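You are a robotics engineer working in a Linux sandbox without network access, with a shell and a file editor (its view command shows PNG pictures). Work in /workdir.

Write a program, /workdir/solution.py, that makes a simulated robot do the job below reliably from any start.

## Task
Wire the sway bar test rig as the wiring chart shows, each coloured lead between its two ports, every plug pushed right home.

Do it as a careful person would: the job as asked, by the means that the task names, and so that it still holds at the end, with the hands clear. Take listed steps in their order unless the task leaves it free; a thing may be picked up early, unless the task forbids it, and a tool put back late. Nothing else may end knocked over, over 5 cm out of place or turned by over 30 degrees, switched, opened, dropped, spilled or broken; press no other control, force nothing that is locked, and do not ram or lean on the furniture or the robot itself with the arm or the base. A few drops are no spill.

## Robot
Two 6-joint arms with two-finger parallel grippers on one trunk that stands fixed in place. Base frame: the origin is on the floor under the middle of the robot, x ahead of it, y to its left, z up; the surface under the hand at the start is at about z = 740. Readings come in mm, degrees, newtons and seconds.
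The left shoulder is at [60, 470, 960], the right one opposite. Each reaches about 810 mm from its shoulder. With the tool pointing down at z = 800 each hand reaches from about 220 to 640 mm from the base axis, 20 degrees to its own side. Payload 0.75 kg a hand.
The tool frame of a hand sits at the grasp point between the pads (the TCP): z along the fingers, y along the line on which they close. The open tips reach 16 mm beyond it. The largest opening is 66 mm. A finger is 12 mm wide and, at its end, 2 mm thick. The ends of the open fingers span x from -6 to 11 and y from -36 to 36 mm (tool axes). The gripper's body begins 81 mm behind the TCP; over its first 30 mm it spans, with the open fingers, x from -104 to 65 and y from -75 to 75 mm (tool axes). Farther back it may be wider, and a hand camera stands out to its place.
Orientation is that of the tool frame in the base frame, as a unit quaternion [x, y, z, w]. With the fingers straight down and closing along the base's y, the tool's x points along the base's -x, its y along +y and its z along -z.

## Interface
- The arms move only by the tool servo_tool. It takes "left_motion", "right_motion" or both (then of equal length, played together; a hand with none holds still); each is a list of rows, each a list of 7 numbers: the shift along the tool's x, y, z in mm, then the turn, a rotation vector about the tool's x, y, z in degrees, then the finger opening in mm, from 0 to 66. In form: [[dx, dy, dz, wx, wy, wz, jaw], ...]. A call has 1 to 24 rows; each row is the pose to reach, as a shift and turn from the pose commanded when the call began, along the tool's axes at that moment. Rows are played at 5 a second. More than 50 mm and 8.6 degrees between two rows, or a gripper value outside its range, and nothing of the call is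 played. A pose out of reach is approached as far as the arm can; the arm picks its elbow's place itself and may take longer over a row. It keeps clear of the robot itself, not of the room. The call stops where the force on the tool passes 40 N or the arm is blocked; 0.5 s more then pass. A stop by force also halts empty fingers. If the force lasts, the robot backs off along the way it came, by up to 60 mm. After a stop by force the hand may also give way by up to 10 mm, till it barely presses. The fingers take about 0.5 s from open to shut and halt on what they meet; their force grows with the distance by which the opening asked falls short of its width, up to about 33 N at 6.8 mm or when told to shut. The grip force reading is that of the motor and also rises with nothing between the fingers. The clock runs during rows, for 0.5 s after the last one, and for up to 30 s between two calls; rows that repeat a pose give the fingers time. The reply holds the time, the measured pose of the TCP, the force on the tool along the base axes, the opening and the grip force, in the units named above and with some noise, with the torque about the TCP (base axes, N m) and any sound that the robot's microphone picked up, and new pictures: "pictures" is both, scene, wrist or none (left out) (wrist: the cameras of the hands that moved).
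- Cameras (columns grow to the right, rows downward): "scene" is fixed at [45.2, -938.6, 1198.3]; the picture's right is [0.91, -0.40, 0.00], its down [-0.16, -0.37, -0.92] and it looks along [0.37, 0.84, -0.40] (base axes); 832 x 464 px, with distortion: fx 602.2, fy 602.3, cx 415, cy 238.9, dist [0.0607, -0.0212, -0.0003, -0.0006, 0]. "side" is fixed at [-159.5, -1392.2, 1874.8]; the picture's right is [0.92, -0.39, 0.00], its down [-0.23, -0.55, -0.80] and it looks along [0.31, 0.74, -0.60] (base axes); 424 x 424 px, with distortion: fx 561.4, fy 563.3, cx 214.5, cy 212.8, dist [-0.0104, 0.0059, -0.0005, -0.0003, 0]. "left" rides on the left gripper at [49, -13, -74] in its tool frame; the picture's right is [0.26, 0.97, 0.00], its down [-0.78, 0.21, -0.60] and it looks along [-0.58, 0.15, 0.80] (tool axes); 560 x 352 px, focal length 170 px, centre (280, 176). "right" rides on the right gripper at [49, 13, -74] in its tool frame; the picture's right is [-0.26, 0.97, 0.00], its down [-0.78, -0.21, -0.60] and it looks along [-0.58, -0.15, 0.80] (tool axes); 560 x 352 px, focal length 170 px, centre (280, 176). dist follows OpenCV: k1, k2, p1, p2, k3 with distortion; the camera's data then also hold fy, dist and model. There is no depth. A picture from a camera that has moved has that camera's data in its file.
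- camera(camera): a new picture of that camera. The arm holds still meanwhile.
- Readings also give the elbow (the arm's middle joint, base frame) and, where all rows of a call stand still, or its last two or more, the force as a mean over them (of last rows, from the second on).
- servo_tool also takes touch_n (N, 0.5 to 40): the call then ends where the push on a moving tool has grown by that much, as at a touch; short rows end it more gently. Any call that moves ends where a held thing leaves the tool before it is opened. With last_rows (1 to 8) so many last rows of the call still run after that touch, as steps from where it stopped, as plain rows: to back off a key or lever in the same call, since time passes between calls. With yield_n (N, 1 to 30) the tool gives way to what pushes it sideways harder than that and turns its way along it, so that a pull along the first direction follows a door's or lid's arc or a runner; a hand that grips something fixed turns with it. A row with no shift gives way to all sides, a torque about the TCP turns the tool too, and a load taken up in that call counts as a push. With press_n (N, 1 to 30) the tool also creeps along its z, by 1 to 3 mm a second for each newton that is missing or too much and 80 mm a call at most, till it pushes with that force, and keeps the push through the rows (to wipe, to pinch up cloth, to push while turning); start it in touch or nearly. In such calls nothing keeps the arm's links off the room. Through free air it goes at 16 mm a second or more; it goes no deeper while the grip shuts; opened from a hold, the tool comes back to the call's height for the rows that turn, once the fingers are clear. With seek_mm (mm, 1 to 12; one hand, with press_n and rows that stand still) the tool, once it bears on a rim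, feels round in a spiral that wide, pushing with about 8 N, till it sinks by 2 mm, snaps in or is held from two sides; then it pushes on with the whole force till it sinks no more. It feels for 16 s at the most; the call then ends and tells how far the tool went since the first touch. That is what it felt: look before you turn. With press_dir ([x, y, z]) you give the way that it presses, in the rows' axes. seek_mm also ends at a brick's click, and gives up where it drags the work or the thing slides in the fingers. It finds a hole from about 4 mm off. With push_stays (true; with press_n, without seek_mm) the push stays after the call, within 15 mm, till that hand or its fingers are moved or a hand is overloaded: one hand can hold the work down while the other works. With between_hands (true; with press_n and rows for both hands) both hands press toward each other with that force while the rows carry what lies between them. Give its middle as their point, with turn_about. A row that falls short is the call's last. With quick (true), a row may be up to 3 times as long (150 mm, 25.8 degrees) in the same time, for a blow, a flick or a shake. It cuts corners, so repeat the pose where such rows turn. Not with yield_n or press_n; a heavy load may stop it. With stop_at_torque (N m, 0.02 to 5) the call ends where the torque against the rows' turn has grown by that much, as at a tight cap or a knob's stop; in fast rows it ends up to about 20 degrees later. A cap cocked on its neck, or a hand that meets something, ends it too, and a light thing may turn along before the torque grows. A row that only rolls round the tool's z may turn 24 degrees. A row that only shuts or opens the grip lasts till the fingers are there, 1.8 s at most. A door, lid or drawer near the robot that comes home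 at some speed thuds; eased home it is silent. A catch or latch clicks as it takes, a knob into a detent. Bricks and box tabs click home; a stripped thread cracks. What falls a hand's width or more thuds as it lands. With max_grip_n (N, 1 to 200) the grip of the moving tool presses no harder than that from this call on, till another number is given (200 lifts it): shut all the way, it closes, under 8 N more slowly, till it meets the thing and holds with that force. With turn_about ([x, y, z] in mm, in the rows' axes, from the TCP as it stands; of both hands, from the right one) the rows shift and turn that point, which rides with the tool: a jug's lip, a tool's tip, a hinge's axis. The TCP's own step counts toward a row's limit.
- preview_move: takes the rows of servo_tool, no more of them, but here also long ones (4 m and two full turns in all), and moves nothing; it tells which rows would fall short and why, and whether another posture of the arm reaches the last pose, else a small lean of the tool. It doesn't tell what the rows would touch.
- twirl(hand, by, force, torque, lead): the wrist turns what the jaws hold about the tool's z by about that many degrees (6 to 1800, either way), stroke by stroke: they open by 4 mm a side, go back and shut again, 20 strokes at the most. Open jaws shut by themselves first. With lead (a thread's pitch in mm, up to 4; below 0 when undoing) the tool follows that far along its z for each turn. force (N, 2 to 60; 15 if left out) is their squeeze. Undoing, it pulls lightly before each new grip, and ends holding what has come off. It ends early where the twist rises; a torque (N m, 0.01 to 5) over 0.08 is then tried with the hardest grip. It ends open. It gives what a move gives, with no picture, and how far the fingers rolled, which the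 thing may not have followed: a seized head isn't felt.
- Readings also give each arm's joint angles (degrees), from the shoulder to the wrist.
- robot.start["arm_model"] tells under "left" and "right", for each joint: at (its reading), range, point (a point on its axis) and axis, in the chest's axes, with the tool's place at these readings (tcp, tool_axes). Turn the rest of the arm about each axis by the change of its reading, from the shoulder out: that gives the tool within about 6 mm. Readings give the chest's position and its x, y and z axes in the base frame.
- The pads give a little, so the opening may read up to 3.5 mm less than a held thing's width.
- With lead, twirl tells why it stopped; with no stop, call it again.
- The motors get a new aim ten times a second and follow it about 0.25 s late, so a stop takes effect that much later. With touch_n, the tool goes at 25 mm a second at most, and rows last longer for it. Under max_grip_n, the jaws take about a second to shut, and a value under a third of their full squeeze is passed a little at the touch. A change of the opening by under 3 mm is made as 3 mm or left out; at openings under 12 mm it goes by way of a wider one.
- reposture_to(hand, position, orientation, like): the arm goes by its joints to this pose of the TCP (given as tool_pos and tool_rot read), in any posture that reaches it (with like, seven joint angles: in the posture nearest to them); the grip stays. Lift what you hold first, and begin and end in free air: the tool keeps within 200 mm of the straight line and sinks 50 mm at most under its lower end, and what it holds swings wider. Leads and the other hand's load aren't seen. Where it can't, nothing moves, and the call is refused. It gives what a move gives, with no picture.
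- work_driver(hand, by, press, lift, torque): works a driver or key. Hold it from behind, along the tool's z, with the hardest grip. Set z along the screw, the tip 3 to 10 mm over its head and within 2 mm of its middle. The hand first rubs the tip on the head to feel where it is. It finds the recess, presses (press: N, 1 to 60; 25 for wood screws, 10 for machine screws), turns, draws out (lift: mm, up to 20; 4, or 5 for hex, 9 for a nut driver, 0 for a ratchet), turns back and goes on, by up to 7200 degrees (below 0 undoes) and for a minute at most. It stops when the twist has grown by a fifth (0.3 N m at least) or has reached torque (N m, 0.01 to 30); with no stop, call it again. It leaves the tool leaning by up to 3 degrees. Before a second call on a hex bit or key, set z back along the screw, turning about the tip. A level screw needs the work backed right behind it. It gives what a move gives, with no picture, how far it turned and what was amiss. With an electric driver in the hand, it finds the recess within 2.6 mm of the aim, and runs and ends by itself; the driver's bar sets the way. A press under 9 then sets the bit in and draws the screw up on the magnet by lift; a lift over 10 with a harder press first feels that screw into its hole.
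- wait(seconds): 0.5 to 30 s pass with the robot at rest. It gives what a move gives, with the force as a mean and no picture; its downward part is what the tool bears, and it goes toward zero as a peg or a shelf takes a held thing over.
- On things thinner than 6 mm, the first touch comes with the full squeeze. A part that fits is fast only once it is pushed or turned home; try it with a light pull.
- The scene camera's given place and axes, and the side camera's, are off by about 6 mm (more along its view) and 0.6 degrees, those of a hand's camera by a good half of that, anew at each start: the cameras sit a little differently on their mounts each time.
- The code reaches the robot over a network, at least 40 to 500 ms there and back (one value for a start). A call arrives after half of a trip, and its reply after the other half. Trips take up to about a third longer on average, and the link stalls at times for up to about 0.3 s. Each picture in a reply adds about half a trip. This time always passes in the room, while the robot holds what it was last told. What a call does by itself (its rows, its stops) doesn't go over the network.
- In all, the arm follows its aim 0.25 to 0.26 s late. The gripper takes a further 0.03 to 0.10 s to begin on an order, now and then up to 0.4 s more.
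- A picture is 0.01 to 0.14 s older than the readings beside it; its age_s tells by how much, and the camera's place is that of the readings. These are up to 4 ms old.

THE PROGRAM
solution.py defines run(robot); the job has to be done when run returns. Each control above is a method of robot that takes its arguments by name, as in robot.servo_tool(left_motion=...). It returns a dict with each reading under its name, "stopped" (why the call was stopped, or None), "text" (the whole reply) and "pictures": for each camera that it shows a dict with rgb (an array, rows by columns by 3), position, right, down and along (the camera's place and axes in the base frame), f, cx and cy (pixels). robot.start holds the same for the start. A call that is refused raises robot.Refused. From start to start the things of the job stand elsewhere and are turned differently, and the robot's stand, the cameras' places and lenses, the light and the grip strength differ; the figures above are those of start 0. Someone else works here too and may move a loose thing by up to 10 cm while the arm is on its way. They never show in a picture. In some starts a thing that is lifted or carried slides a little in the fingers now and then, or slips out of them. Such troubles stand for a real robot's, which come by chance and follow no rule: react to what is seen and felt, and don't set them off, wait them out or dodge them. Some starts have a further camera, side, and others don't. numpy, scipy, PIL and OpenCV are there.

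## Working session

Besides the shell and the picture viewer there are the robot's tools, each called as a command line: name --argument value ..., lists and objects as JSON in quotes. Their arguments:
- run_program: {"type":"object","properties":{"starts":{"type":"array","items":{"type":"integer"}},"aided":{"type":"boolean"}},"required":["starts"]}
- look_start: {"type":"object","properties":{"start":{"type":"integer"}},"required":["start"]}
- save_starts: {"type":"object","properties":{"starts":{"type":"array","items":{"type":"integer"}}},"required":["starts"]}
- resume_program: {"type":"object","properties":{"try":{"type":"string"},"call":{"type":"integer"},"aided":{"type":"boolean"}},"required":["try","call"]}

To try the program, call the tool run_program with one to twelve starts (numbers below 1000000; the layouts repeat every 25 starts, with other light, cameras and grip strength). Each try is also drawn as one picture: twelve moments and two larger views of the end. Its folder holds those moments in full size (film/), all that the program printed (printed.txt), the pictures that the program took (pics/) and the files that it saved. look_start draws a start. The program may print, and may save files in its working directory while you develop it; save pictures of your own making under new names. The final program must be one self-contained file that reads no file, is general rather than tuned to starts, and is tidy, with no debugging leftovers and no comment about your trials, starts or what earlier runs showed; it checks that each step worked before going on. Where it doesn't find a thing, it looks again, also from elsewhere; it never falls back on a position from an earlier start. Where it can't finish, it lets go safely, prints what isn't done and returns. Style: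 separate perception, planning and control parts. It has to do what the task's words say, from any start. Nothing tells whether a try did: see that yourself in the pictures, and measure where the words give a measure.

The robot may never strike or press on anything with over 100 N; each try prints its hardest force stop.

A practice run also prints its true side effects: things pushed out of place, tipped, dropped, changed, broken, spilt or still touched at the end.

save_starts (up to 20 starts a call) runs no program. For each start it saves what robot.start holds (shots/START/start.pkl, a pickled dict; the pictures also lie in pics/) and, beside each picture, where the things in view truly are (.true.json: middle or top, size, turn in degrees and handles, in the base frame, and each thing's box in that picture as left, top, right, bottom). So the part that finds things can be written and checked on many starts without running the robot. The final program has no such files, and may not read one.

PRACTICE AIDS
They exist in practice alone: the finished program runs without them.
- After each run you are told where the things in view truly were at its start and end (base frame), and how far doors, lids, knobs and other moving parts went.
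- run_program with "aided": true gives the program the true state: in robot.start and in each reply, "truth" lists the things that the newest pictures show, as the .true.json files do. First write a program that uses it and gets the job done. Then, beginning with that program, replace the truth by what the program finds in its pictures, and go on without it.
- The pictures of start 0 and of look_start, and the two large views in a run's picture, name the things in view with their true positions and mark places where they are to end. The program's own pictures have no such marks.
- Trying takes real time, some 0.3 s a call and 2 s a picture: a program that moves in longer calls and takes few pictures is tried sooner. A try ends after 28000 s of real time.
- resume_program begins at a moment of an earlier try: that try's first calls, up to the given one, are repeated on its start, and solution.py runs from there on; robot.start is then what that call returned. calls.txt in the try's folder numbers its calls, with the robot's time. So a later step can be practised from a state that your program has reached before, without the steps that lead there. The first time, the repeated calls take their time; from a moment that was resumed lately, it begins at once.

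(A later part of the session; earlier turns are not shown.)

View /workdir/pics/m0.png

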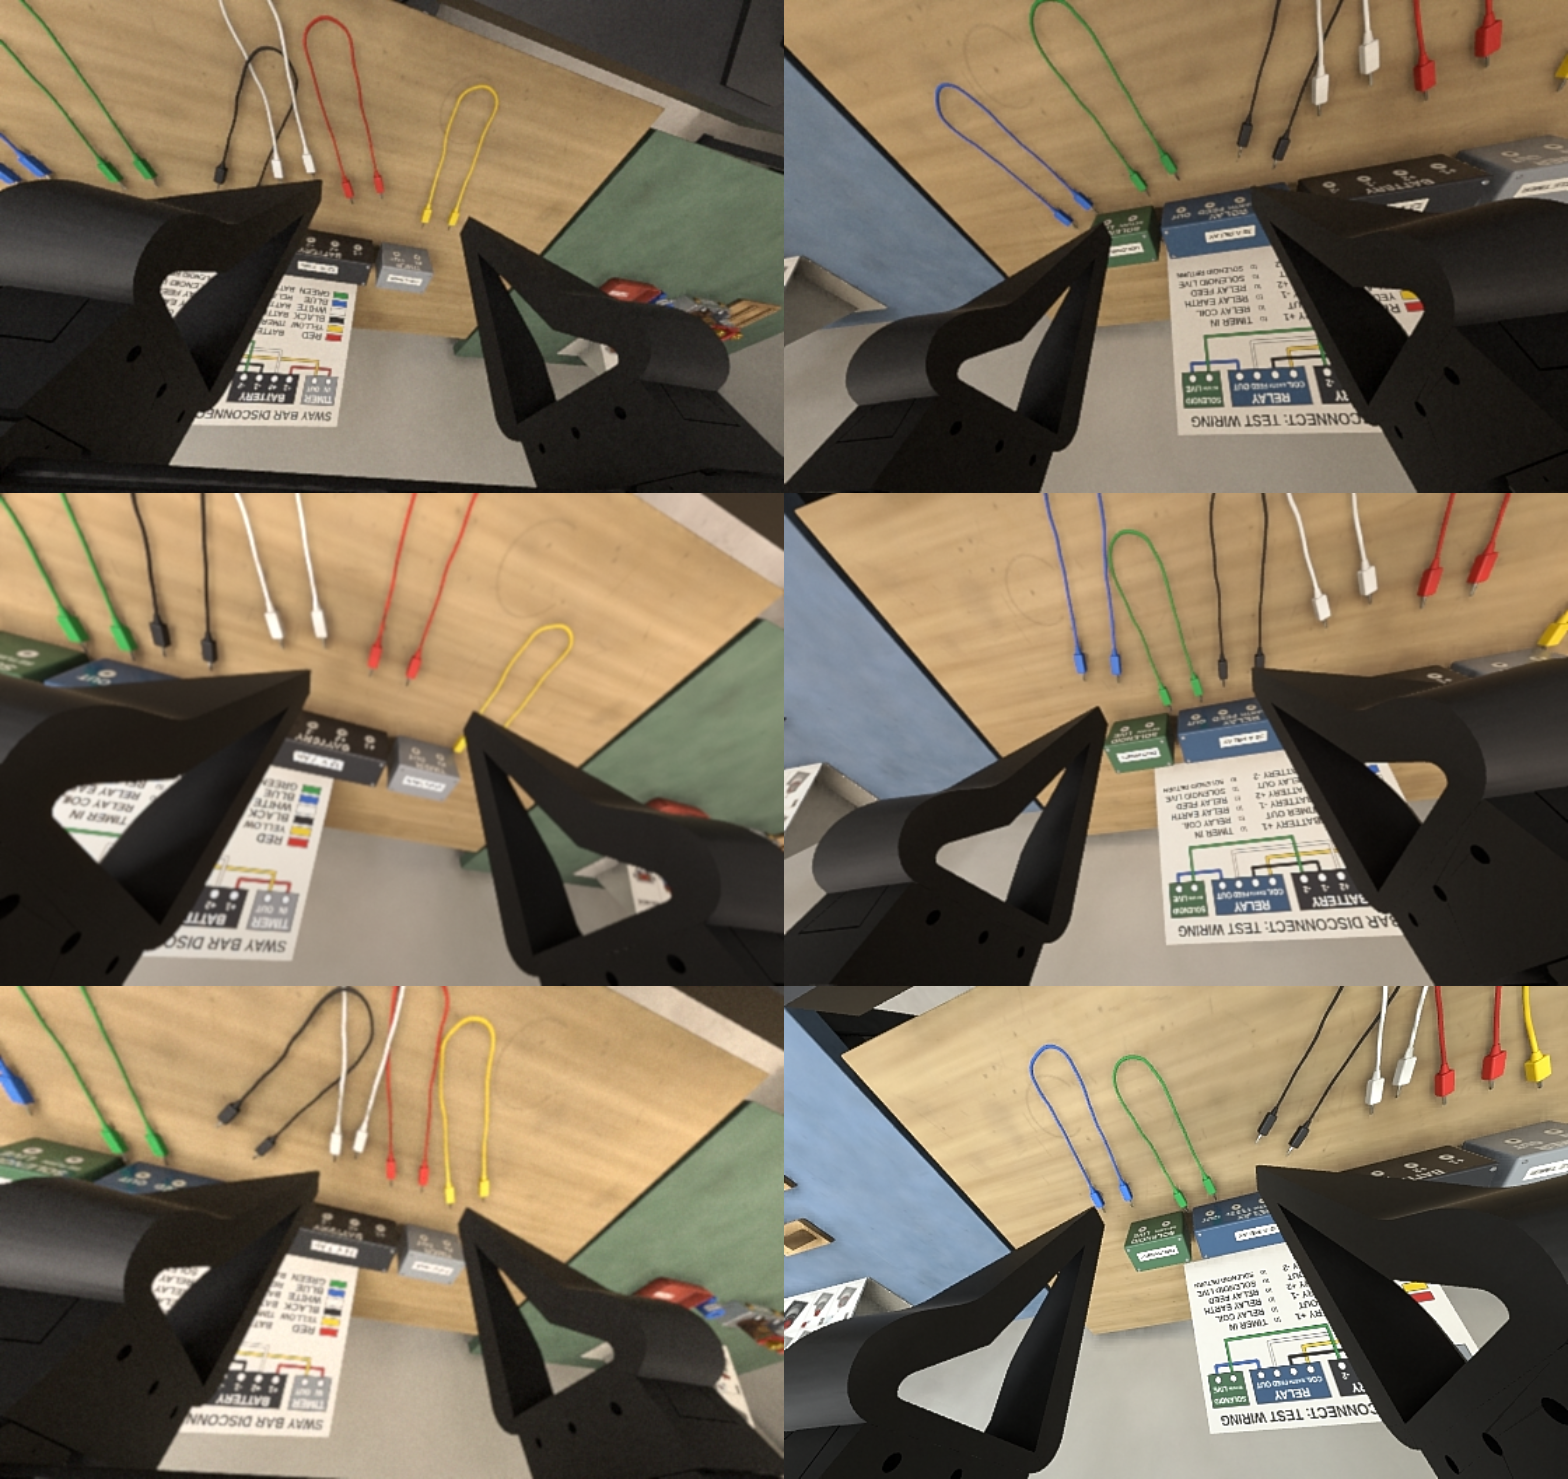

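```bash
mkdir -p /workdir/dev; cd /workdir/dev; cat > u.py <<'E'
import numpy as np, cv2, pickle, json
def ray(p,uv):
    uv=np.asarray(uv,float).reshape(-1,2)
    K=np.array([[p['f'],0,p['cx']],[0,p.get('fy',p['f']),p['cy']],[0,0,1]])
    n=cv2.undistortPoints(uv[:,None],K,np.asarray(p.get('dist',np.zeros(5)),float))[:,0]
    R=np.array([p['right'],p['down'],p['along']]).T
    return np.c_[n,np.ones(len(n))]@R.T
def onz(p,uv,z):
    d=ray(p,uv); o=np.asarray(p['position'])
    return o+d*((z-o[2])/d[:,2])[:,None]
def onx(p,uv,x):
    d=ray(p,uv); o=np.asarray(p['position'])
    return o+d*((x-o[0])/d[:,0])[:,None]
def start(i): return pickle.load(open(f'/workdir/shots/{i}/start.pkl','rb'))
E
python3 -c "
from u import *
np.set_printoptions(suppress=True,precision=1)
p=start(0)['pictures']['scene']
f=lambda l:[(230+x/3,60+y/3) for x,y in l]
print(onz(p,f([(965,775),(1105,885),(1215,855),(940,750),(742,615),(728,583),(587,478),(577,463),(516,420),(1420,665),(1295,600),(1180,705)]),740))
print(onx(p,f([(529,386),(554,405),(604,441),(634,464),(666,489),(700,515),(768,565),(809,597),(855,632),(904,668),(1003,742),(1066,790),(1125,737),(978,635)]),555))
"
```

```text
[[ 531.  -328.7  740. ]
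 [ 532.4 -428.6  740. ]
 [ 592.5 -429.3  740. ]
 [ 533.8 -304.2  740. ]
 [ 518.2 -132.8  740. ]
 [ 531.7  -91.9  740. ]
 [ 525.    93.5  740. ]
 [ 530.3  121.5  740. ]
 [ 525.   218.3  740. ]
 [ 820.4 -331.4  740. ]
 [ 819.6 -243.8  740. ]
 [ 673.3 -315.4  740. ]]
[[ 555.   264.1  747.7]
 [ 555.   217.   747.8]
 [ 555.   130.3  749.4]
 [ 555.    82.7  749.3]
 [ 555.    35.1  748.9]
 [ 555.   -12.2  748.8]
 [ 555.   -97.7  749.9]
 [ 555.  -144.4  749.4]
 [ 555.  -192.7  749.3]
 [ 555.  -240.   750. ]
 [ 555.  -324.6  750.5]
 [ 555.  -372.1  750.4]
 [ 555.  -404.3  795.8]
 [ 555.  -297.4  796.2]]
```

```bash
cd /workdir; cat > dev/ctl0.py <<'E'
import numpy as np, pickle, time
from scipy.spatial.transform import Rotation as Rot
np.set_printoptions(suppress=True,precision=1,linewidth=200)
R0=np.diag([-1.,1,-1])
def ori(yaw,tilt,roll=0):
    return Rot.from_euler('ZXY',[yaw,roll,-tilt],degrees=True).as_matrix()@R0
LOG=[]
class Arm:
    def __init__(s,robot,side):
        s.r=robot; s.side=side; s.take(robot.start); s.cp=s.p.copy(); s.cR=s.R.copy(); s.jaw=66
    def take(s,rep):
        s.rep=rep
        s.p=np.array(rep[s.side+'_tool_pos']); s.R=Rot.from_quat(rep[s.side+'_tool_rot']).as_matrix()
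        s.F=np.array(rep[s.side+'_ft_force'])
    def rows(s,p,R,jaw,step=40,astep=7,hold=0):
        d=s.cR.T@(np.array(p,float)-s.cp); w=Rot.from_matrix(s.cR.T@R).as_rotvec(degrees=True)
        n=int(max(1,np.ceil(np.linalg.norm(d)/step),np.ceil(np.linalg.norm(w)/astep)))
        rows=[[*(d*k/n),*(w*k/n),jaw] for k in range(1,n+1)]
        return [[float(v) for v in r] for r in rows+rows[-1:]*hold]
    def go(s,p,R=None,jaw=None,step=40,astep=7,hold=0,tag='',**kw):
        R=s.cR if R is None else R; jaw=s.jaw if jaw is None else jaw
        rep=s.r.servo_tool(**{s.side+'_motion':s.rows(p,R,jaw,step,astep,hold)},**kw)
        s.cp=np.array(p,float); s.cR=R; s.jaw=jaw; s.take(rep)
        LOG.append(dict(tag=tag,side=s.side,cp=s.cp,cR=R,rep=rep))
        print(tag,s.side,'t',rep['clock'],'cmd',s.cp,'err',s.p-s.cp,'rot',Rot.from_matrix(s.R@R.T).as_rotvec(degrees=True),'F',s.F,'gap',rep[s.side+'_finger_gap'],rep[s.side+'_grasp_force'],'stop',rep['stopped'],np.array(rep[s.side+'_joint angles']))
        return rep
def save(): pickle.dump(LOG,open('log.pkl','wb'))
E
cat dev/ctl0.py > solution.py; cat >> solution.py <<'E'
def run(robot):
    import os
    print(os.getcwd(), os.listdir('.'), [a for a in dir(robot) if not a.startswith('_')])
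    L=Arm(robot,'left'); R=Arm(robot,'right')
    rep=L.go([330,250,950],ori(0,20),pictures='wrist')
    print(rep['text']); print(rep.keys())
    for y in (170,100,30):
        L.go([450,y,830],ori(0,35),pictures='wrist',hold=1)
        L.go([480,y,790],ori(0,35),pictures='both',hold=1)
    L.go([480,30,790],ori(0,35),jaw=14,pictures='wrist',hold=2)
    L.go([480,30,790],ori(0,25,-25),jaw=14,pictures='wrist',hold=2)
    print(robot.preview_move(left_motion=L.rows([510,-60,790],ori(0,30,-35),14))['text'])
    L.go([400,100,900],ori(0,30),jaw=66,pictures='wrist')
    L.go([330,350,950],ori(0,20),pictures='wrist')
    R.go([400,-380,900],ori(0,20),pictures='wrist')
    for y in (-380,-250,-170,-60):
        R.go([450,y,830],ori(0,35),pictures='wrist',hold=1)
        R.go([480,y,790],ori(0,35),pictures='both',hold=1)
    R.go([450,-200,800],ori(0,30),jaw=14,pictures='wrist',hold=2)
    for k in range(6):
        R.go(R.cp+[0,1,0],tag='y1')
    for k in range(6):
        R.go(R.cp+[0,-1,0],tag='y-1')
    for k in range(6):
        R.go(R.cp+[0,0,2],tag='z2')
    for k in range(6):
        R.go(R.cp+[0,0,-2],tag='z-2')
    for k in range(6):
        R.go(R.cp+[2,0,0],tag='x2')
    for k in range(6):
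        R.go(R.cp+[-2,0,0],tag='x-2')
    print(robot.wait(seconds=3)['text'])
    save()
E
```

```text
(no output)
```

run_program --starts '[0]'

```text
start 0: the program ran to its end; ended at 67 s after 59 calls; force stops 0; side effects: none; picture: runs/002_start0/film.png
truly, at the start (base frame, mm): red test lead middle [307.0, 10.0, 743.0]; red plug middle [414.0, 90.0, 747.0], turned -65.0 degrees; red plug middle [437.0, 38.0, 747.0], turned -65.0 degrees; yellow test lead middle [324.0, 208.0, 743.0]; yellow plug middle [450.0, 249.0, 747.0], turned -84.0 degrees; yellow plug middle [456.0, 193.0, 747.0], turned -84.0 degrees; black test lead middle [353.0, -103.0, 744.0]; black plug middle [489.0, -122.0, 747.0], turned -109.0 degrees; black plug middle [460.0, -171.0, 747.0], turned -108.0 degrees; white test lead middle [291.0, -89.0, 744.0]; white plug middle [405.0, -30.0, 747.0], turned -72.0 degrees; white plug middle [426.0, -79.0, 747.0], turned -83.0 degrees; blue test lead middle [406.0, -517.0, 743.0]; blue plug middle [511.0, -435.0, 747.0], turned -64.0 degrees; blue plug middle [535.0, -486.0, 747.0], turned -64.0 degrees; green test lead middle [364.0, -349.0, 743.0]
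truly, at the end (base frame, mm): red test lead middle [307.0, 10.0, 743.0]; red plug middle [414.0, 90.0, 747.0], turned -65.0 degrees; red plug middle [437.0, 38.0, 747.0], turned -65.0 degrees; yellow test lead middle [324.0, 208.0, 743.0]; yellow plug middle [450.0, 249.0, 747.0], turned -84.0 degrees; yellow plug middle [456.0, 193.0, 747.0], turned -84.0 degrees; black test lead middle [353.0, -103.0, 744.0]; black plug middle [489.0, -122.0, 747.0], turned -109.0 degrees; black plug middle [460.0, -171.0, 747.0], turned -108.0 degrees; white test lead middle [291.0, -89.0, 744.0]; white plug middle [405.0, -30.0, 747.0], turned -72.0 degrees; white plug middle [426.0, -79.0, 747.0], turned -83.0 degrees; blue test lead middle [406.0, -517.0, 743.0]; blue plug middle [511.0, -435.0, 747.0], turned -64.0 degrees; blue plug middle [535.0, -486.0, 747.0], turned -64.0 degrees; green test lead middle [364.0, -349.0, 743.0]
42.8  28.5   0.  108.8 -47.2  27.8  82.3]
x2 right t 56.3 cmd [ 456. -200.  800.] err [-2.3 -0.7  1.7] rot [-0.2 -0.1 -0.1] F [-2.4 -2.1  0.8] gap 14.0 0.1 stop None [ 42.6  28.6   0.  108.8 -47.1  27.8  82. ]
x2 right t 57.1 cmd [ 458. -200.  800.] err [-1.5 -1.6  1.2] rot [-0.4 -0.1  0. ] F [-2.2 -2.4  1.5] gap 14.0 0.1 stop None [ 42.2  28.8   0.  108.4 -46.8  27.8  81.4]
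x2 right t 57.9 cmd [ 460. -200.  800.] err [-1.7 -1.1  1.2] rot [-0.2 -0.1 -0.1] F [-2.7 -2.1  1.9] gap 14.0 0.0 stop None [ 42.1  29.    0.  108.  -46.6  27.8  81.1]
x2 right t 58.8 cmd [ 462. -200.  800.] err [-0.9 -0.7  1.6] rot [-0.1 -0.1  0.1] F [-2.8 -2.   0.9] gap 14.0 0.2 stop None [ 41.9  29.2   0.  107.5 -46.2  27.8  80.3]
x-2 right t 59.6 cmd [ 460. -200.  800.] err [ 1.2 -0.7  1.6] rot [-0.1 -0.3 -0. ] F [ 0.3  1.  -0.1] gap 14.0 0.1 stop None [ 41.9  29.2   0.  107.4 -46.2  27.8  80.5]
x-2 right t 60.4 cmd [ 458. -200.  800.] err [ 3.4 -0.7  1.7] rot [-0.  -0.3 -0.4] F [1.3 0.4 0. ] gap 14.0 0.0 stop None [ 41.9  29.2   0.  107.5 -46.4  27.8  81. ]
x-2 right t 61.3 cmd [ 456. -200.  800.] err [ 3.3 -2.   0. ] rot [-0.1 -0.1 -0.4] F [ 2.5  2.3 -0.9] gap 14.0 0.1 stop None [ 42.   29.2   0.  107.9 -46.8  27.8  81.5]
x-2 right t 62.1 cmd [ 454. -200.  800.] err [ 2.8 -1.  -1.1] rot [-0.1 -0.  -0.4] F [ 2.5  2.1 -0.2] gap 14.0 0.0 stop None [ 42.3  29.2   0.  108.2 -47.   27.8  82. ]
x-2 right t 62.9 cmd [ 452. -200.  800.] err [ 0.7 -1.6 -3.6] rot [-0.5  0.2 -0.4] F [ 2.9  1.4 -1.6] gap 14.0 0.0 stop None [ 42.6  29.2   0.  108.8 -47.4  27.8  82.7]
x-2 right t 63.8 cmd [ 450. -200.  800.] err [ 1.2 -2.8 -4.6] rot [-0.6  0.3 -0.4] F [ 3.7  2.2 -1.7] gap 14.0 0.0 stop None [ 42.7  29.2   0.  109.1 -47.8  27.7  83.2]
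clock: 67.4
left_tool_pos: [329.1, 351.8, 949.4]
left_tool_rot: [-0.002, 0.985, -0.007, 0.171]
left_ft_force: [0.2, -1.1, 0.0]
left_mean force: [0.46, -0.33, -0.29]
left_torque: [0.0, -0.02, 0.02]
left_finger_gap: 65.5
left_grasp_force: 0.1
left_joint angles: [29.8, -18.7, 0.0, 133.5, -12.1, 48.2, 36.7]
left_elbow: [25.1, 490.0, 1262.9]
right_tool_pos: [450.7, -202.7, 795.5]
right_tool_rot: [0.001, 0.967, -0.006, 0.256]
right_ft_force: [2.9, 1.9, -0.5]
right_mean force: [2.46, 2.36, -1.71]
right_torque: [-0.08, 0.02, -0.07]
right_finger_gap: 14.0
right_grasp_force: 0.0
right_joint angles: [42.7, 29.1, 0.0, 109.2, -47.9, 27.7, 83.2]
right_elbow: [205.3, -336.0, 1193.1]
chest position: [0.1, 0.2, 960.1]
chest axes: [[1.0, 0.0, 0.0], [0.0, 1.0, 0.0], [0.0, 0.0, 1.0]]
```

```bash
cd /workdir/runs/002_start0; ls . pics film | head -80; head -95 printed.txt | cut -c1-220; head -5 calls.txt | cut -c1-300
```

```text
.:
calls.txt
film
film.png
log.pkl
pics
printed.txt
solution.py

film:
00_0s.png
01_5s.png
02_11s.png
03_16s.png
04_23s.png
05_26s.png
06_32s.png
07_37s.png
08_48s.png
09_53s.png
10_64s.png
11_67s.png

pics:
000_left.json
000_left.png
000_right.json
000_right.png
000_scene.json
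000_scene.png
000_side.json
000_side.png
001_left.json
001_left.png
002_left.json
002_left.png
003_left.json
003_left.png
003_scene.json
003_scene.png
004_left.json
004_left.png
005_left.json
005_left.png
005_scene.json
005_scene.png
006_left.json
006_left.png
007_left.json
007_left.png
007_scene.json
007_scene.png
008_left.json
008_left.png
009_left.json
009_left.png
011_left.json
011_left.png
013_left.json
013_left.png
014_right.json
014_right.png
015_right.json
015_right.png
017_right.json
017_right.png
017_scene.json
017_scene.png
018_right.json
018_right.png
019_right.json
019_right.png
019_scene.json
019_scene.png
020_right.json
020_right.png
021_right.json
021_right.png
021_scene.json
021_scene.png
/workdir/runs/002_start0 ['.link', 'solution.py', 'printed.txt', 'pics'] ['Refused', 'start']
 left t 1.8 cmd [330. 250. 950.] err [-0.4 -3.9 -3. ] rot [-0.   0.7  0.1] F [ 3.2 -1.7  0.2] gap 65.9 0.1 stop None [ 47.7  -5.3   0.  120.7 -18.   52.7  57.2]
clock: 1.8
left_tool_pos: [329.6, 246.1, 947.0]
left_tool_rot: [-0.001, 0.986, 0.0, 0.168]
left_ft_force: [3.2, -1.7, 0.2]
left_torque: [0.04, 0.04, 0.04]
left_finger_gap: 65.9
left_grasp_force: 0.1
left_joint angles: [47.7, -5.3, 0.0, 120.7, -18.0, 52.7, 57.2]
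left_elbow: [81.2, 447.0, 1263.9]
right_tool_pos: [404.2, -248.8, 1023.2]
right_tool_rot: [-0.002, 1.0, -0.003, -0.007]
right_ft_force: [0.4, -0.6, -0.2]
right_torque: [-0.02, 0.0, -0.02]
right_finger_gap: 65.9
right_grasp_force: 0.0
right_joint angles: [32.6, 10.4, 0.0, 83.6, 0.2, 86.8, 32.3]
right_elbow: [154.9, -409.0, 1244.0]
left joints allow a turn about the tool's z of: [230.0, -110.0]
chest position: [0.1, 0.2, 960.1]
chest axes: [[1.0, 0.0, 0.0], [0.0, 1.0, 0.0], [0.0, 0.0, 1.0]]
dict_keys(['stopped', 'text', 'clock', 'left_tool_pos', 'left_tool_rot', 'left_ft_force', 'left_torque', 'left_finger_gap', 'left_grasp_force', 'left_joint angles', 'left_elbow', 'right_tool_pos', 'right_tool_rot', 'righ
 left t 3.7 cmd [450. 170. 830.] err [-2.5  1.1  1.9] rot [-0.4  0.3  0. ] F [-2.4  2.   1.4] gap 65.9 0.1 stop None [ 47.4  26.4   0.  107.  -51.4  32.   88.7]
 left t 5.0 cmd [480. 170. 790.] err [-3.1  0.3  2.7] rot [-0.4  0.3  0.1] F [-2.4  2.3  1.9] gap 65.9 0.0 stop None [ 44.6  34.4   0.  102.  -55.5  28.6  91.2]
 left t 6.6 cmd [450. 100. 830.] err [-2.4  0.2  1.2] rot [-0.6  0.1 -0.1] F [-2.1  3.9  1.1] gap 65.9 0.1 stop None [ 53.4  34.3   0.   92.4 -45.2  39.7  85.7]
 left t 7.9 cmd [480. 100. 790.] err [-3.   0.7  2.7] rot [-0.4  0.3  0.5] F [-3.   3.2  1.4] gap 65.9 0.1 stop None [ 50.5  41.6   0.   87.2 -46.6  37.   85.6]
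 left t 9.4 cmd [450.  30. 830.] err [-2.8  0.1  4. ] rot [-0.4  0.1 -0.1] F [-3.1  4.8 -0.7] gap 65.9 0.0 stop None [ 58.1  43.7   0.   73.7 -39.4  49.4  81. ]
 left t 10.7 cmd [480.  30. 790.] err [-2.7  0.5  2.2] rot [-0.2  0.3  0.4] F [-3.6  4.5  1.9] gap 65.9 0.0 stop None [ 55.4  51.3   0.   67.5 -39.6  47.2  79.7]
 left t 12.4 cmd [480.  30. 790.] err [-1.8 -1.7  1.8] rot [-0.1  0.4 -0. ] F [-2.5  2.6  0.8] gap 13.7 0.0 stop None [ 55.4  51.7   0.   66.7 -39.3  47.3  79. ]
 left t 14.3 cmd [480.  30. 790.] err [ -3.4  -0.1 -12.7] rot [0.8 0.9 0. ] F [ 4.8 -5.5 -2.3] gap 13.7 0.0 stop None [47.5 46.   0.  81.2 -8.7 19.6 60.5]
every row is in reach
 left t 15.9 cmd [400. 100. 900.] err [ 1.3 -3.7 -6.4] rot [-0.2  0.5 -0.2] F [ 3.  -3.5 -1.9] gap 65.5 0.0 stop None [ 56.9  24.7   0.   93.1 -32.5  49.6  75.4]
 left t 18.0 cmd [330. 350. 950.] err [1.8 0.  0.2] rot [-0.8 -0.  -0.1] F [ 2.6 -1.6 -1.1] gap 65.5 0.1 stop None [ 29.9 -18.2   0.  133.  -12.3  48.   36.8]
 right t 19.7 cmd [ 400. -380.  900.] err [ 0.3  1.9 -1.8] rot [ 0.4  0.5 -0.1] F [ 3.5  0.9 -1.3] gap 65.9 0.1 stop None [ 18.4  -2.7   0.  128.6  -9.8  35.8  25.5]
 right t 21.6 cmd [ 450. -380.  830.] err [3.8 3.  6.2] rot [ 0.8 -0.6 -0.1] F [0.3 0.  0.9] gap 65.9 0.0 stop None [ 18.2  11.4   0.  133.  -83.5   9.9  98.7]
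 right t 22.9 cmd [ 480. -380.  790.] err [-0.9  0.2  2. ] rot [ 0.4 -0.  -0. ] F [-3.5 -0.6  1.8] gap 65.9 0.1 stop None [  16.3   22.     0.   128.  -113.7    9.8  127.6]
 right t 24.6 cmd [ 450. -250.  830.] err [ 0.6 -2.1 -6.3] rot [-0.7  0.7 -0.1] F [-0.3 -0.5 -1.6] gap 65.9 0.0 stop None [ 38.3  20.8   0.  119.3 -61.3  24.   92. ]
 right t 25.9 cmd [ 480. -250.  790.] err [ 0.4 -0.1  2.8] rot [-0.1 -0.2 -0. ] F [-2.5 -1.6  1.6] gap 65.9 0.1 stop None [ 35.8  28.5   0.  114.3 -69.6  21.1  98.7]
 right t 27.5 cmd [ 450. -170.  830.] err [-3.8 -4.8 -8. ] rot [-1.2  0.8 -0. ] F [ 0.4 -1.2 -3.2] gap 65.9 0.1 stop None [ 47.5  27.7   0.  107.  -52.3  32.6  89.1]
 right t 28.8 cmd [ 480. -170.  790.] err [-1.6 -1.7  2.7] rot [-0.4 -0.  -0.1] F [-3.6 -2.8  2.3] gap 65.9 0.0 stop None [ 44.6  34.6   0.  101.6 -55.9  29.5  91.1]
 right t 30.5 cmd [450. -60. 830.] err [ 0.9 -1.6 -0.5] rot [-0.3 -0.2  0. ] F [-2.6 -4.9  1.2] gap 65.9 0.1 stop None [ 56.1  40.1   0.   81.7 -42.4  45.5  83.1]
 right t 31.8 cmd [480. -60. 790.] err [ 2.  -1.8 -0.4] rot [-0.4 -0.  -0.4] F [-3.1 -4.7  1.7] gap 65.9 0.1 stop None [ 53.1  47.7   0.   75.6 -42.8  43.1  81.9]
 right t 33.7 cmd [ 450. -200.  800.] err [ 2.6 -1.8 -5.7] rot [-0.7  0.3 -0.4] F [ 3.6  4.4 -1.8] gap 14.0 0.1 stop None [ 42.7  29.5   0.  108.7 -47.7  27.8  83. ]
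y1 right t 34.6 cmd [ 450. -199.  800.] err [ 2.5 -2.9 -5.6] rot [-0.7  0.3 -0.4] F [ 2.6  2.4 -3.2] gap 14.0 0.1 stop None [ 42.7  29.5   0.  108.7 -47.7  27.8  83. ]
y1 right t 35.5 cmd [ 450. -198.  800.] err [ 2.3 -3.6 -5.5] rot [-0.7  0.3 -0.3] F [ 1.3  0.5 -2.1] gap 14.0 0.1 stop None [ 42.7  29.5   0.  108.7 -47.7  27.8  83. ]
y1 right t 36.3 cmd [ 450. -197.  800.] err [ 1.1 -2.9 -5.5] rot [-0.7  0.3 -0.1] F [ 0.6  0.5 -2.5] gap 14.0 0.0 stop None [ 43.   29.5   0.  108.8 -47.7  27.9  83. ]
y1 right t 37.1 cmd [ 450. -196.  800.] err [ 0.2 -2.9 -5.2] rot [-0.7  0.3  0. ] F [ 0.  -1.9 -1.8] gap 14.0 0.2 stop None [ 43.2  29.5   0.  108.7 -47.7  27.9  83.1]
y1 right t 38.0 cmd [ 450. -195.  800.] err [ 0.3 -3.8 -5.1] rot [-0.7  0.3 -0.1] F [-1.2 -1.  -1.6] gap 14.0 0.1 stop None [ 43.2  29.5   0.  108.7 -47.7  27.9  83.1]
y1 right t 38.8 cmd [ 450. -194.  800.] err [-0.1 -5.2 -5.1] rot [-0.7  0.5 -0.2] F [-1.2 -1.1 -0.7] gap 14.0 0.2 stop None [ 43.2  29.5   0.  108.7 -47.4  28.1  83. ]
y-1 right t 39.6 cmd [ 450. -195.  800.] err [ 0.  -4.1 -4.9] rot [-0.7  0.5 -0.2] F [ 0.7  1.2 -2. ] gap 14.0 0.1 stop None [ 43.2  29.4   0.  108.7 -47.4  28.1  83. ]
y-1 right t 40.4 cmd [ 450. -196.  800.] err [ 0.1 -3.  -4.8] rot [-0.7  0.5 -0.2] F [ 0.9  1.2 -1.8] gap 14.0 0.0 stop None [ 43.2  29.4   0.  108.7 -47.4  28.1  83. ]
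y-1 right t 41.2 cmd [ 450. -197.  800.] err [ 0.6 -1.8 -4.6] rot [-0.7  0.2 -0.2] F [ 1.9  1.2 -1.6] gap 14.0 0.1 stop None [ 43.2  29.4   0.  108.7 -47.7  28.1  83.2]
y-1 right t 42.1 cmd [ 450. -198.  800.] err [ 0.6 -0.6 -4.5] rot [-0.6  0.2 -0.1] F [ 2.7  1.8 -2. ] gap 14.0 0.0 stop None [ 43.2  29.4   0.  108.7 -47.7  28.   83.2]
y-1 right t 42.9 cmd [ 450. -199.  800.] err [ 0.7  0.5 -4.4] rot [-0.6  0.2 -0. ] F [ 3.1  3.1 -1.7] gap 14.0 0.1 stop None [ 43.2  29.4   0.  108.7 -47.8  28.   83.2]
y-1 right t 43.8 cmd [ 450. -200.  800.] err [-0.3  0.6 -5. ] rot [-0.7  0.3  0. ] F [ 3.3  3.  -2.8] gap 14.0 0.0 stop None [ 43.2  29.4   0.  108.9 -47.9  27.9  83.2]
z2 right t 44.6 cmd [ 450. -200.  802.] err [-0.1  0.2 -6.8] rot [-0.8  0.3  0.2] F [ 2.4  2.4 -3.2] gap 14.0 0.0 stop None [ 43.1  29.3   0.  108.9 -47.8  27.9  83. ]
z2 right t 45.4 cmd [ 450. -200.  804.] err [ 0.   0.2 -6. ] rot [-0.7  0.3  0.3] F [ 2.2  3.2 -2.9] gap 14.0 0.1 stop None [ 43.   28.9   0.  109.  -47.1  27.9  82.2]
z2 right t 46.3 cmd [ 450. -200.  806.] err [ 0.3  0.3 -6.8] rot [-0.6  0.3  0.1] F [ 3.3  1.9 -3.1] gap 14.0 0.0 stop None [ 43.   28.7   0.  109.  -47.   28.1  82.2]
z2 right t 47.1 cmd [ 450. -200.  808.] err [ 0.1  0.2 -6.8] rot [-0.6  0.3  0.2] F [ 2.   2.3 -2.7] gap 14.0 0.1 stop None [ 43.   28.4   0.  109.  -46.6  28.3  81.7]
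z2 right t 47.9 cmd [ 450. -200.  810.] err [-0.5 -0.6 -8.4] rot [-0.7  0.3  0. ] F [ 1.9  1.3 -2.8] gap 14.0 0.0 stop None [ 43.   28.3   0.  109.  -46.2  28.5  81.3]
z2 right t 48.8 cmd [ 450. -200.  812.] err [-0.3 -0.3 -7.3] rot [-0.7  0.3  0. ] F [ 1.9  2.2 -2.5] gap 14.0 0.1 stop None [ 43.   27.9   0.  109.  -45.8  28.7  80.8]
z-2 right t 49.6 cmd [ 450. -200.  810.] err [-0.4 -0.4 -5.2] rot [-0.7  0.3  0. ] F [ 0.3  0.8 -1.3] gap 14.0 0.1 stop None [ 43.   27.9   0.  109.  -45.7  28.8  80.7]
z-2 right t 50.5 cmd [ 450. -200.  808.] err [ 0.4 -0.3 -2.7] rot [-0.6  0.1 -0. ] F [0.2 0.6 0.3] gap 14.0 0.0 stop None [ 43.   27.9   0.  109.  -46.1  28.7  81.2]
z-2 right t 51.3 cmd [ 450. -200.  806.] err [ 1.   1.1 -0.2] rot [-0.1 -0.1  0.1] F [ 0.7 -0.2 -1.4] gap 14.0 0.0 stop None [ 43.   27.8   0.  109.  -46.5  28.3  81.7]
z-2 right t 52.1 cmd [ 450. -200.  804.] err [1.3 1.4 2. ] rot [-0.1 -0.2 -0. ] F [-0.4 -0.7  0.7] gap 14.0 0.1 stop None [ 43.   27.8   0.  109.  -46.7  28.2  82. ]
z-2 right t 53.0 cmd [ 450. -200.  802.] err [1.8 1.8 3. ] rot [ 0.1 -0.3 -0.1] F [-0.7 -1.   2.3] gap 14.0 0.0 stop None [ 43.   28.    0.  109.  -47.2  28.   82.5]
z-2 right t 53.8 cmd [ 450. -200.  800.] err [2.  1.6 3.9] rot [ 0.1 -0.4 -0.1] F [-0.9 -0.8  1.1] gap 14.0 0.1 stop None [ 43.   28.2   0.  109.  -47.6  27.8  83. ]
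x2 right t 54.6 cmd [ 452. -200.  800.] err [0.  1.7 3.4] rot [ 0.1 -0.4 -0.1] F [-1.5 -1.2  1.4] gap 14.0 0.0 stop None [ 43.   28.3   0.  109.  -47.6  27.8  83. ]
x2 right t 55.4 cmd [ 454. -200.  800.] err [-0.9  0.5  1.7] rot [-0.1 -0.1  0.1] F [-2.3 -2.6  1.4] gap 14.0 0.0 stop None [ 42.8  28.5   0.  108.8 -47.2  27.8  82.3]
x2 right t 56.3 cmd [ 456. -200.  800.] err [-2.3 -0.7  1.7] rot [-0.2 -0.1 -0.1] F [-2.4 -2.1  0.8] gap 14.0 0.1 stop None [ 42.6  28.6   0.  108.8 -47.1  27.8  82. ]
x2 right t 57.1 cmd [ 458. -200.  800.] err [-1.5 -1.6  1.2] rot [-0.4 -0.1  0. ] F [-2.2 -2.4  1.5] gap 14.0 0.1 stop None [ 42.2  28.8   0.  108.4 -46.8  27.8  81.4]
x2 right t 57.9 cmd [ 460. -200.  800.] err [-1.7 -1.1  1.2] rot [-0.2 -0.1 -0.1] F [-2.7 -2.1  1.9] gap 14.0 0.0 stop None [ 42.1  29.    0.  108.  -46.6  27.8  81.1]
x2 right t 58.8 cmd [ 462. -200.  800.] err [-0.9 -0.7  1.6] rot [-0.1 -0.1  0.1] F [-2.8 -2.   0.9] gap 14.0 0.2 stop None [ 41.9  29.2   0.  107.5 -46.2  27.8  80.3]
x-2 right t 59.6 cmd [ 460. -200.  800.] err [ 1.2 -0.7  1.6] rot [-0.1 -0.3 -0. ] F [ 0.3  1.  -0.1] gap 14.0 0.1 stop None [ 41.9  29.2   0.  107.4 -46.2  27.8  80.5]
x-2 right t 60.4 cmd [ 458. -200.  800.] err [ 3.4 -0.7  1.7] rot [-0.  -0.3 -0.4] F [1.3 0.4 0. ] gap 14.0 0.0 stop None [ 41.9  29.2   0.  107.5 -46.4  27.8  81. ]
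x-2 right t 61.3 cmd [ 456. -200.  800.] err [ 3.3 -2.   0. ] rot [-0.1 -0.1 -0.4] F [ 2.5  2.3 -0.9] gap 14.0 0.1 stop None [ 42.   29.2   0.  107.9 -46.8  27.8  81.5]
x-2 right t 62.1 cmd [ 454. -200.  800.] err [ 2.8 -1.  -1.1] rot [-0.1 -0.  -0.4] F [ 2.5  2.1 -0.2] gap 14.0 0.0 stop None [ 42.3  29.2   0.  108.2 -47.   27.8  82. ]
x-2 right t 62.9 cmd [ 452. -200.  800.] err [ 0.7 -1.6 -3.6] rot [-0.5  0.2 -0.4] F [ 2.9  1.4 -1.6] gap 14.0 0.0 stop None [ 42.6  29.2   0.  108.8 -47.4  27.8  82.7]
x-2 right t 63.8 cmd [ 450. -200.  800.] err [ 1.2 -2.8 -4.6] rot [-0.6  0.3 -0.4] F [ 3.7  2.2 -1.7] gap 14.0 0.0 stop None [ 42.7  29.2   0.  109.1 -47.8  27.7  83.2]
clock: 67.4
left_tool_pos: [329.1, 351.8, 949.4]
left_tool_rot: [-0.002, 0.985, -0.007, 0.171]
left_ft_force: [0.2, -1.1, 0.0]
left_mean force: [0.46, -0.33, -0.29]
left_torque: [0.0, -0.02, 0.02]
left_finger_gap: 65.5
left_grasp_force: 0.1
left_joint angles: [29.8, -18.7, 0.0, 133.5, -12.1, 48.2, 36.7]
left_elbow: [25.1, 490.0, 1262.9]
right_tool_pos: [450.7, -202.7, 795.5]
right_tool_rot: [0.001, 0.967, -0.006, 0.256]
right_ft_force: [2.9, 1.9, -0.5]
right_mean force: [2.46, 2.36, -1.71]
right_torque: [-0.08, 0.02, -0.07]
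1 1.8 s servo_tool
2 3.7 s servo_tool
3 5.0 s servo_tool
4 6.6 s servo_tool
5 7.9 s servo_tool
```

View /workdir/runs/002_start0/film.png

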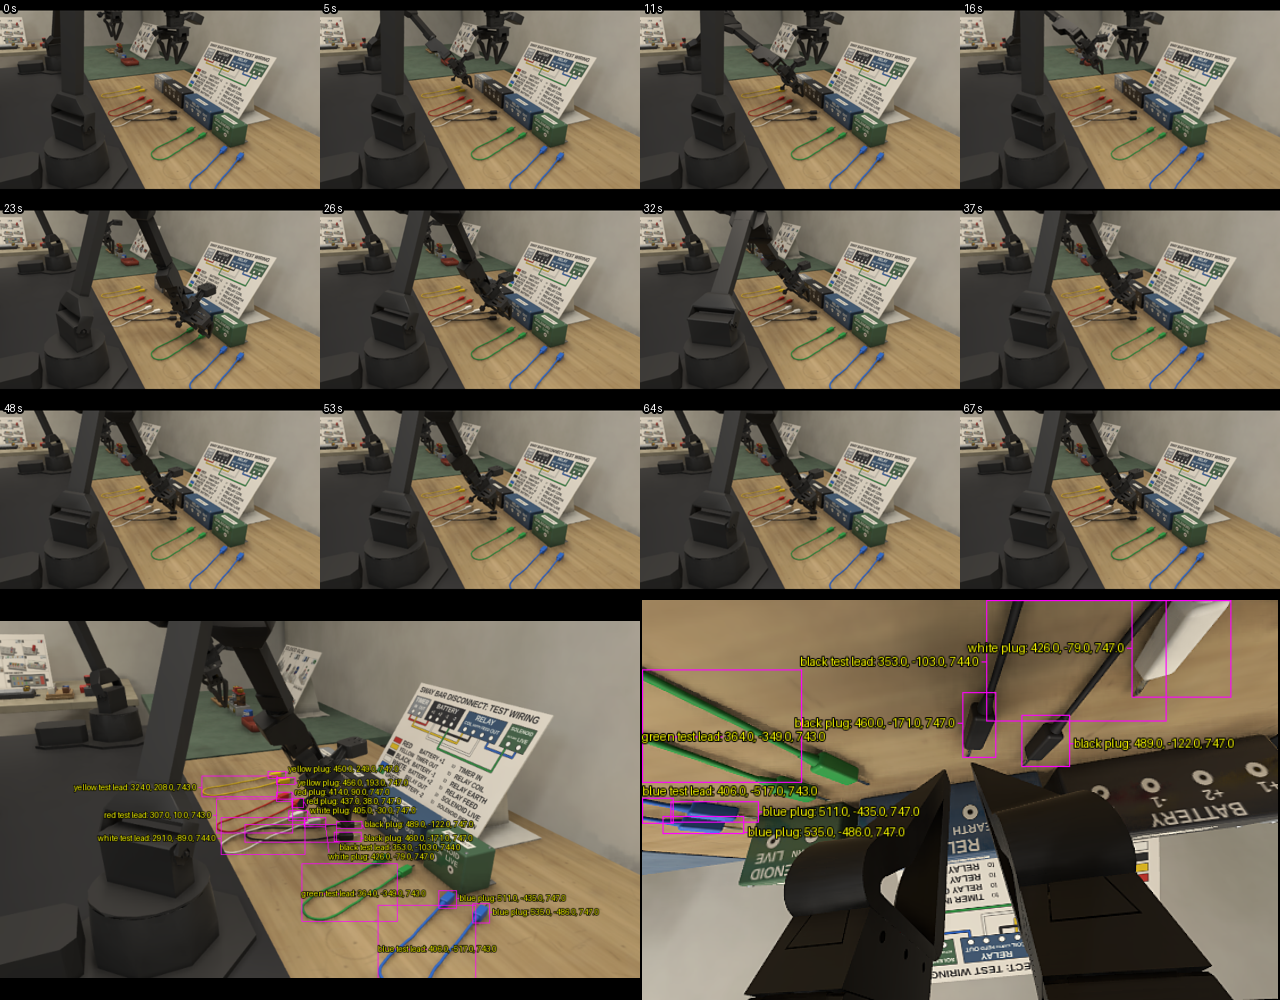

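```bash
cd /workdir; cat > dev/mont.py <<'E'
import cv2, numpy as np, sys, os
def mont(files,out,cols=2,scale=1.4,rot=True,crop=None,label=True):
    ims=[]
    for f in files:
        im=cv2.imread(f) if isinstance(f,str) else f
        if crop: im=im[crop[1]:crop[3],crop[0]:crop[2]]
        if rot: im=im[::-1,::-1]
        im=cv2.resize(im,None,fx=scale,fy=scale,interpolation=cv2.INTER_CUBIC)
        if label and isinstance(f,str): cv2.putText(im,os.path.basename(f)[:-4],(4,14),0,0.5,(255,0,255),1)
        ims.append(im)
    h=max(i.shape[0] for i in ims); w=max(i.shape[1] for i in ims)
    ims=[cv2.copyMakeBorder(i,0,h-i.shape[0],0,w-i.shape[1],0) for i in ims]
    while len(ims)%cols: ims.append(np.zeros_like(ims[0]))
    cv2.imwrite(out,np.vstack([np.hstack(ims[j:j+cols]) for j in range(0,len(ims),cols)]))
E
cd dev; python3 -c "
from mont import *
d='/workdir/runs/002_start0/pics/'
mont([d+n+'.png' for n in ['002_left','005_left','008_left','009_left','018_right','019_right']],'/workdir/pics/a.png')
"
```

```text
(no output)
```

View /workdir/pics/a.png

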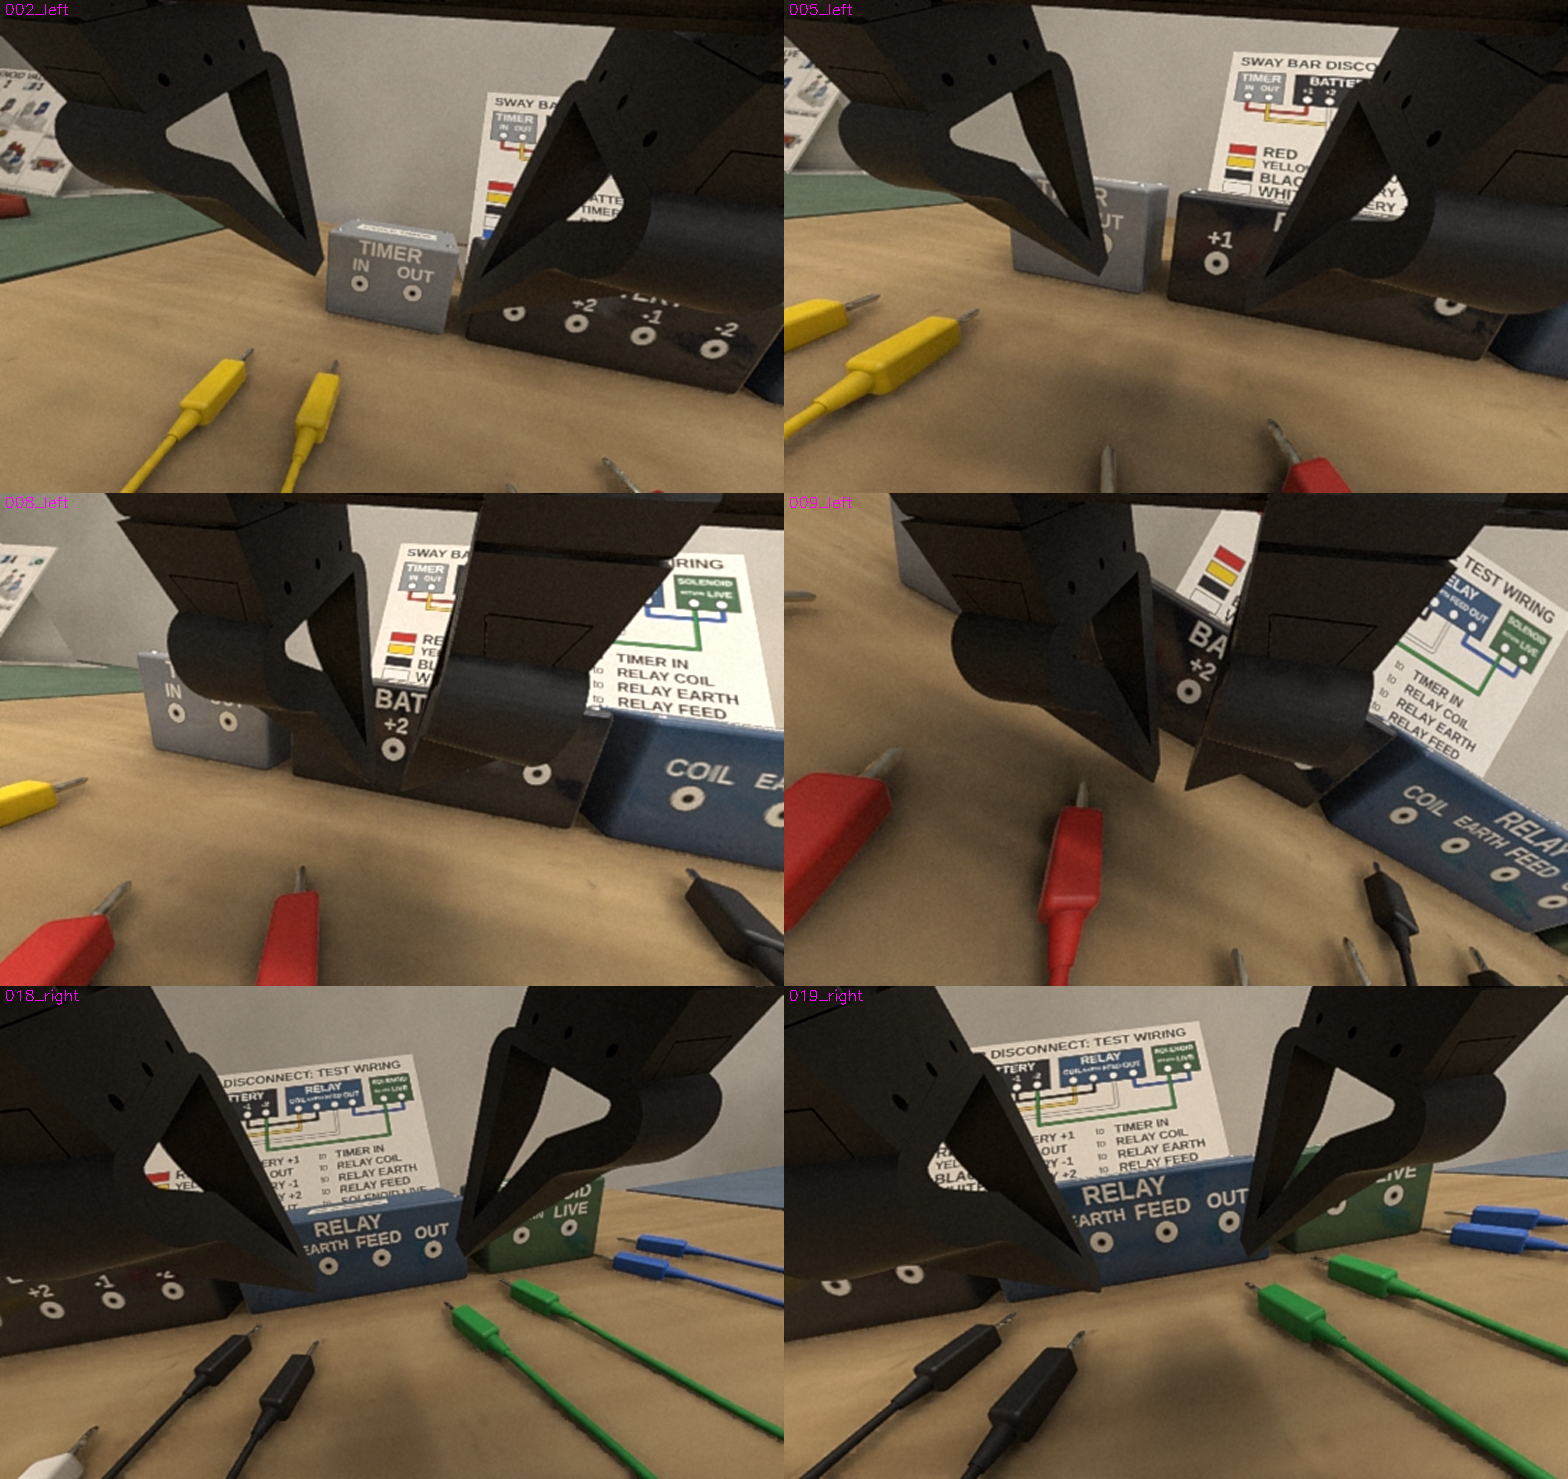

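```bash
cd /workdir/dev; cat > ring0.py <<'E'
from u import *
import glob
np.set_printoptions(suppress=True,precision=2,linewidth=200)
def loadpic(f):
    p=json.load(open(f[:-4]+'.json')); p={k:(np.array(v) if isinstance(v,list) else v) for k,v in p.items()}
    p['rgb']=cv2.imread(f)[:,:,::-1].copy(); return p
def proj(p,X):
    X=np.asarray(X,float); R=np.array([p['right'],p['down'],p['along']])
    c=(X-p['position'])@R.T; z=np.maximum(c[...,2],1e-3)
    x=c[...,0]/z; y=c[...,1]/z
    if 'dist' in p:
        k1,k2,p1,p2,k3=p['dist']; r2=x*x+y*y; k=1+k1*r2+k2*r2*r2+k3*r2**3
        x,y=x*k+2*p1*x*y+p2*(r2+2*x*x),y*k+p1*(r2+2*y*y)+2*p2*x*y
    return np.stack([p['f']*x+p['cx'],p.get('fy',p['f'])*y+p['cy']],-1)
def rect(p,x,y0=300,y1=-500,z0=830,z1=720,s=0.5):
    Y,Z=np.meshgrid(np.arange(y0,y1,-s),np.arange(z0,z1,-s))
    uv=proj(p,np.stack([np.full_like(Y,x),Y,Z],-1)).astype(np.float32)
    return cv2.remap(p['rgb'],uv[...,0],uv[...,1],cv2.INTER_CUBIC)
if __name__=='__main__':
    d='/workdir/runs/002_start0/pics/'
    ims=[rect(loadpic(d+n+'.png'),555) for n in ['000_scene','002_left','003_left','006_left','018_right','019_right','020_right']]
    cv2.imwrite('/workdir/pics/a.png',np.vstack(ims)[:,:,::-1])
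E
python3 ring0.py
```

```text
(no output)
```

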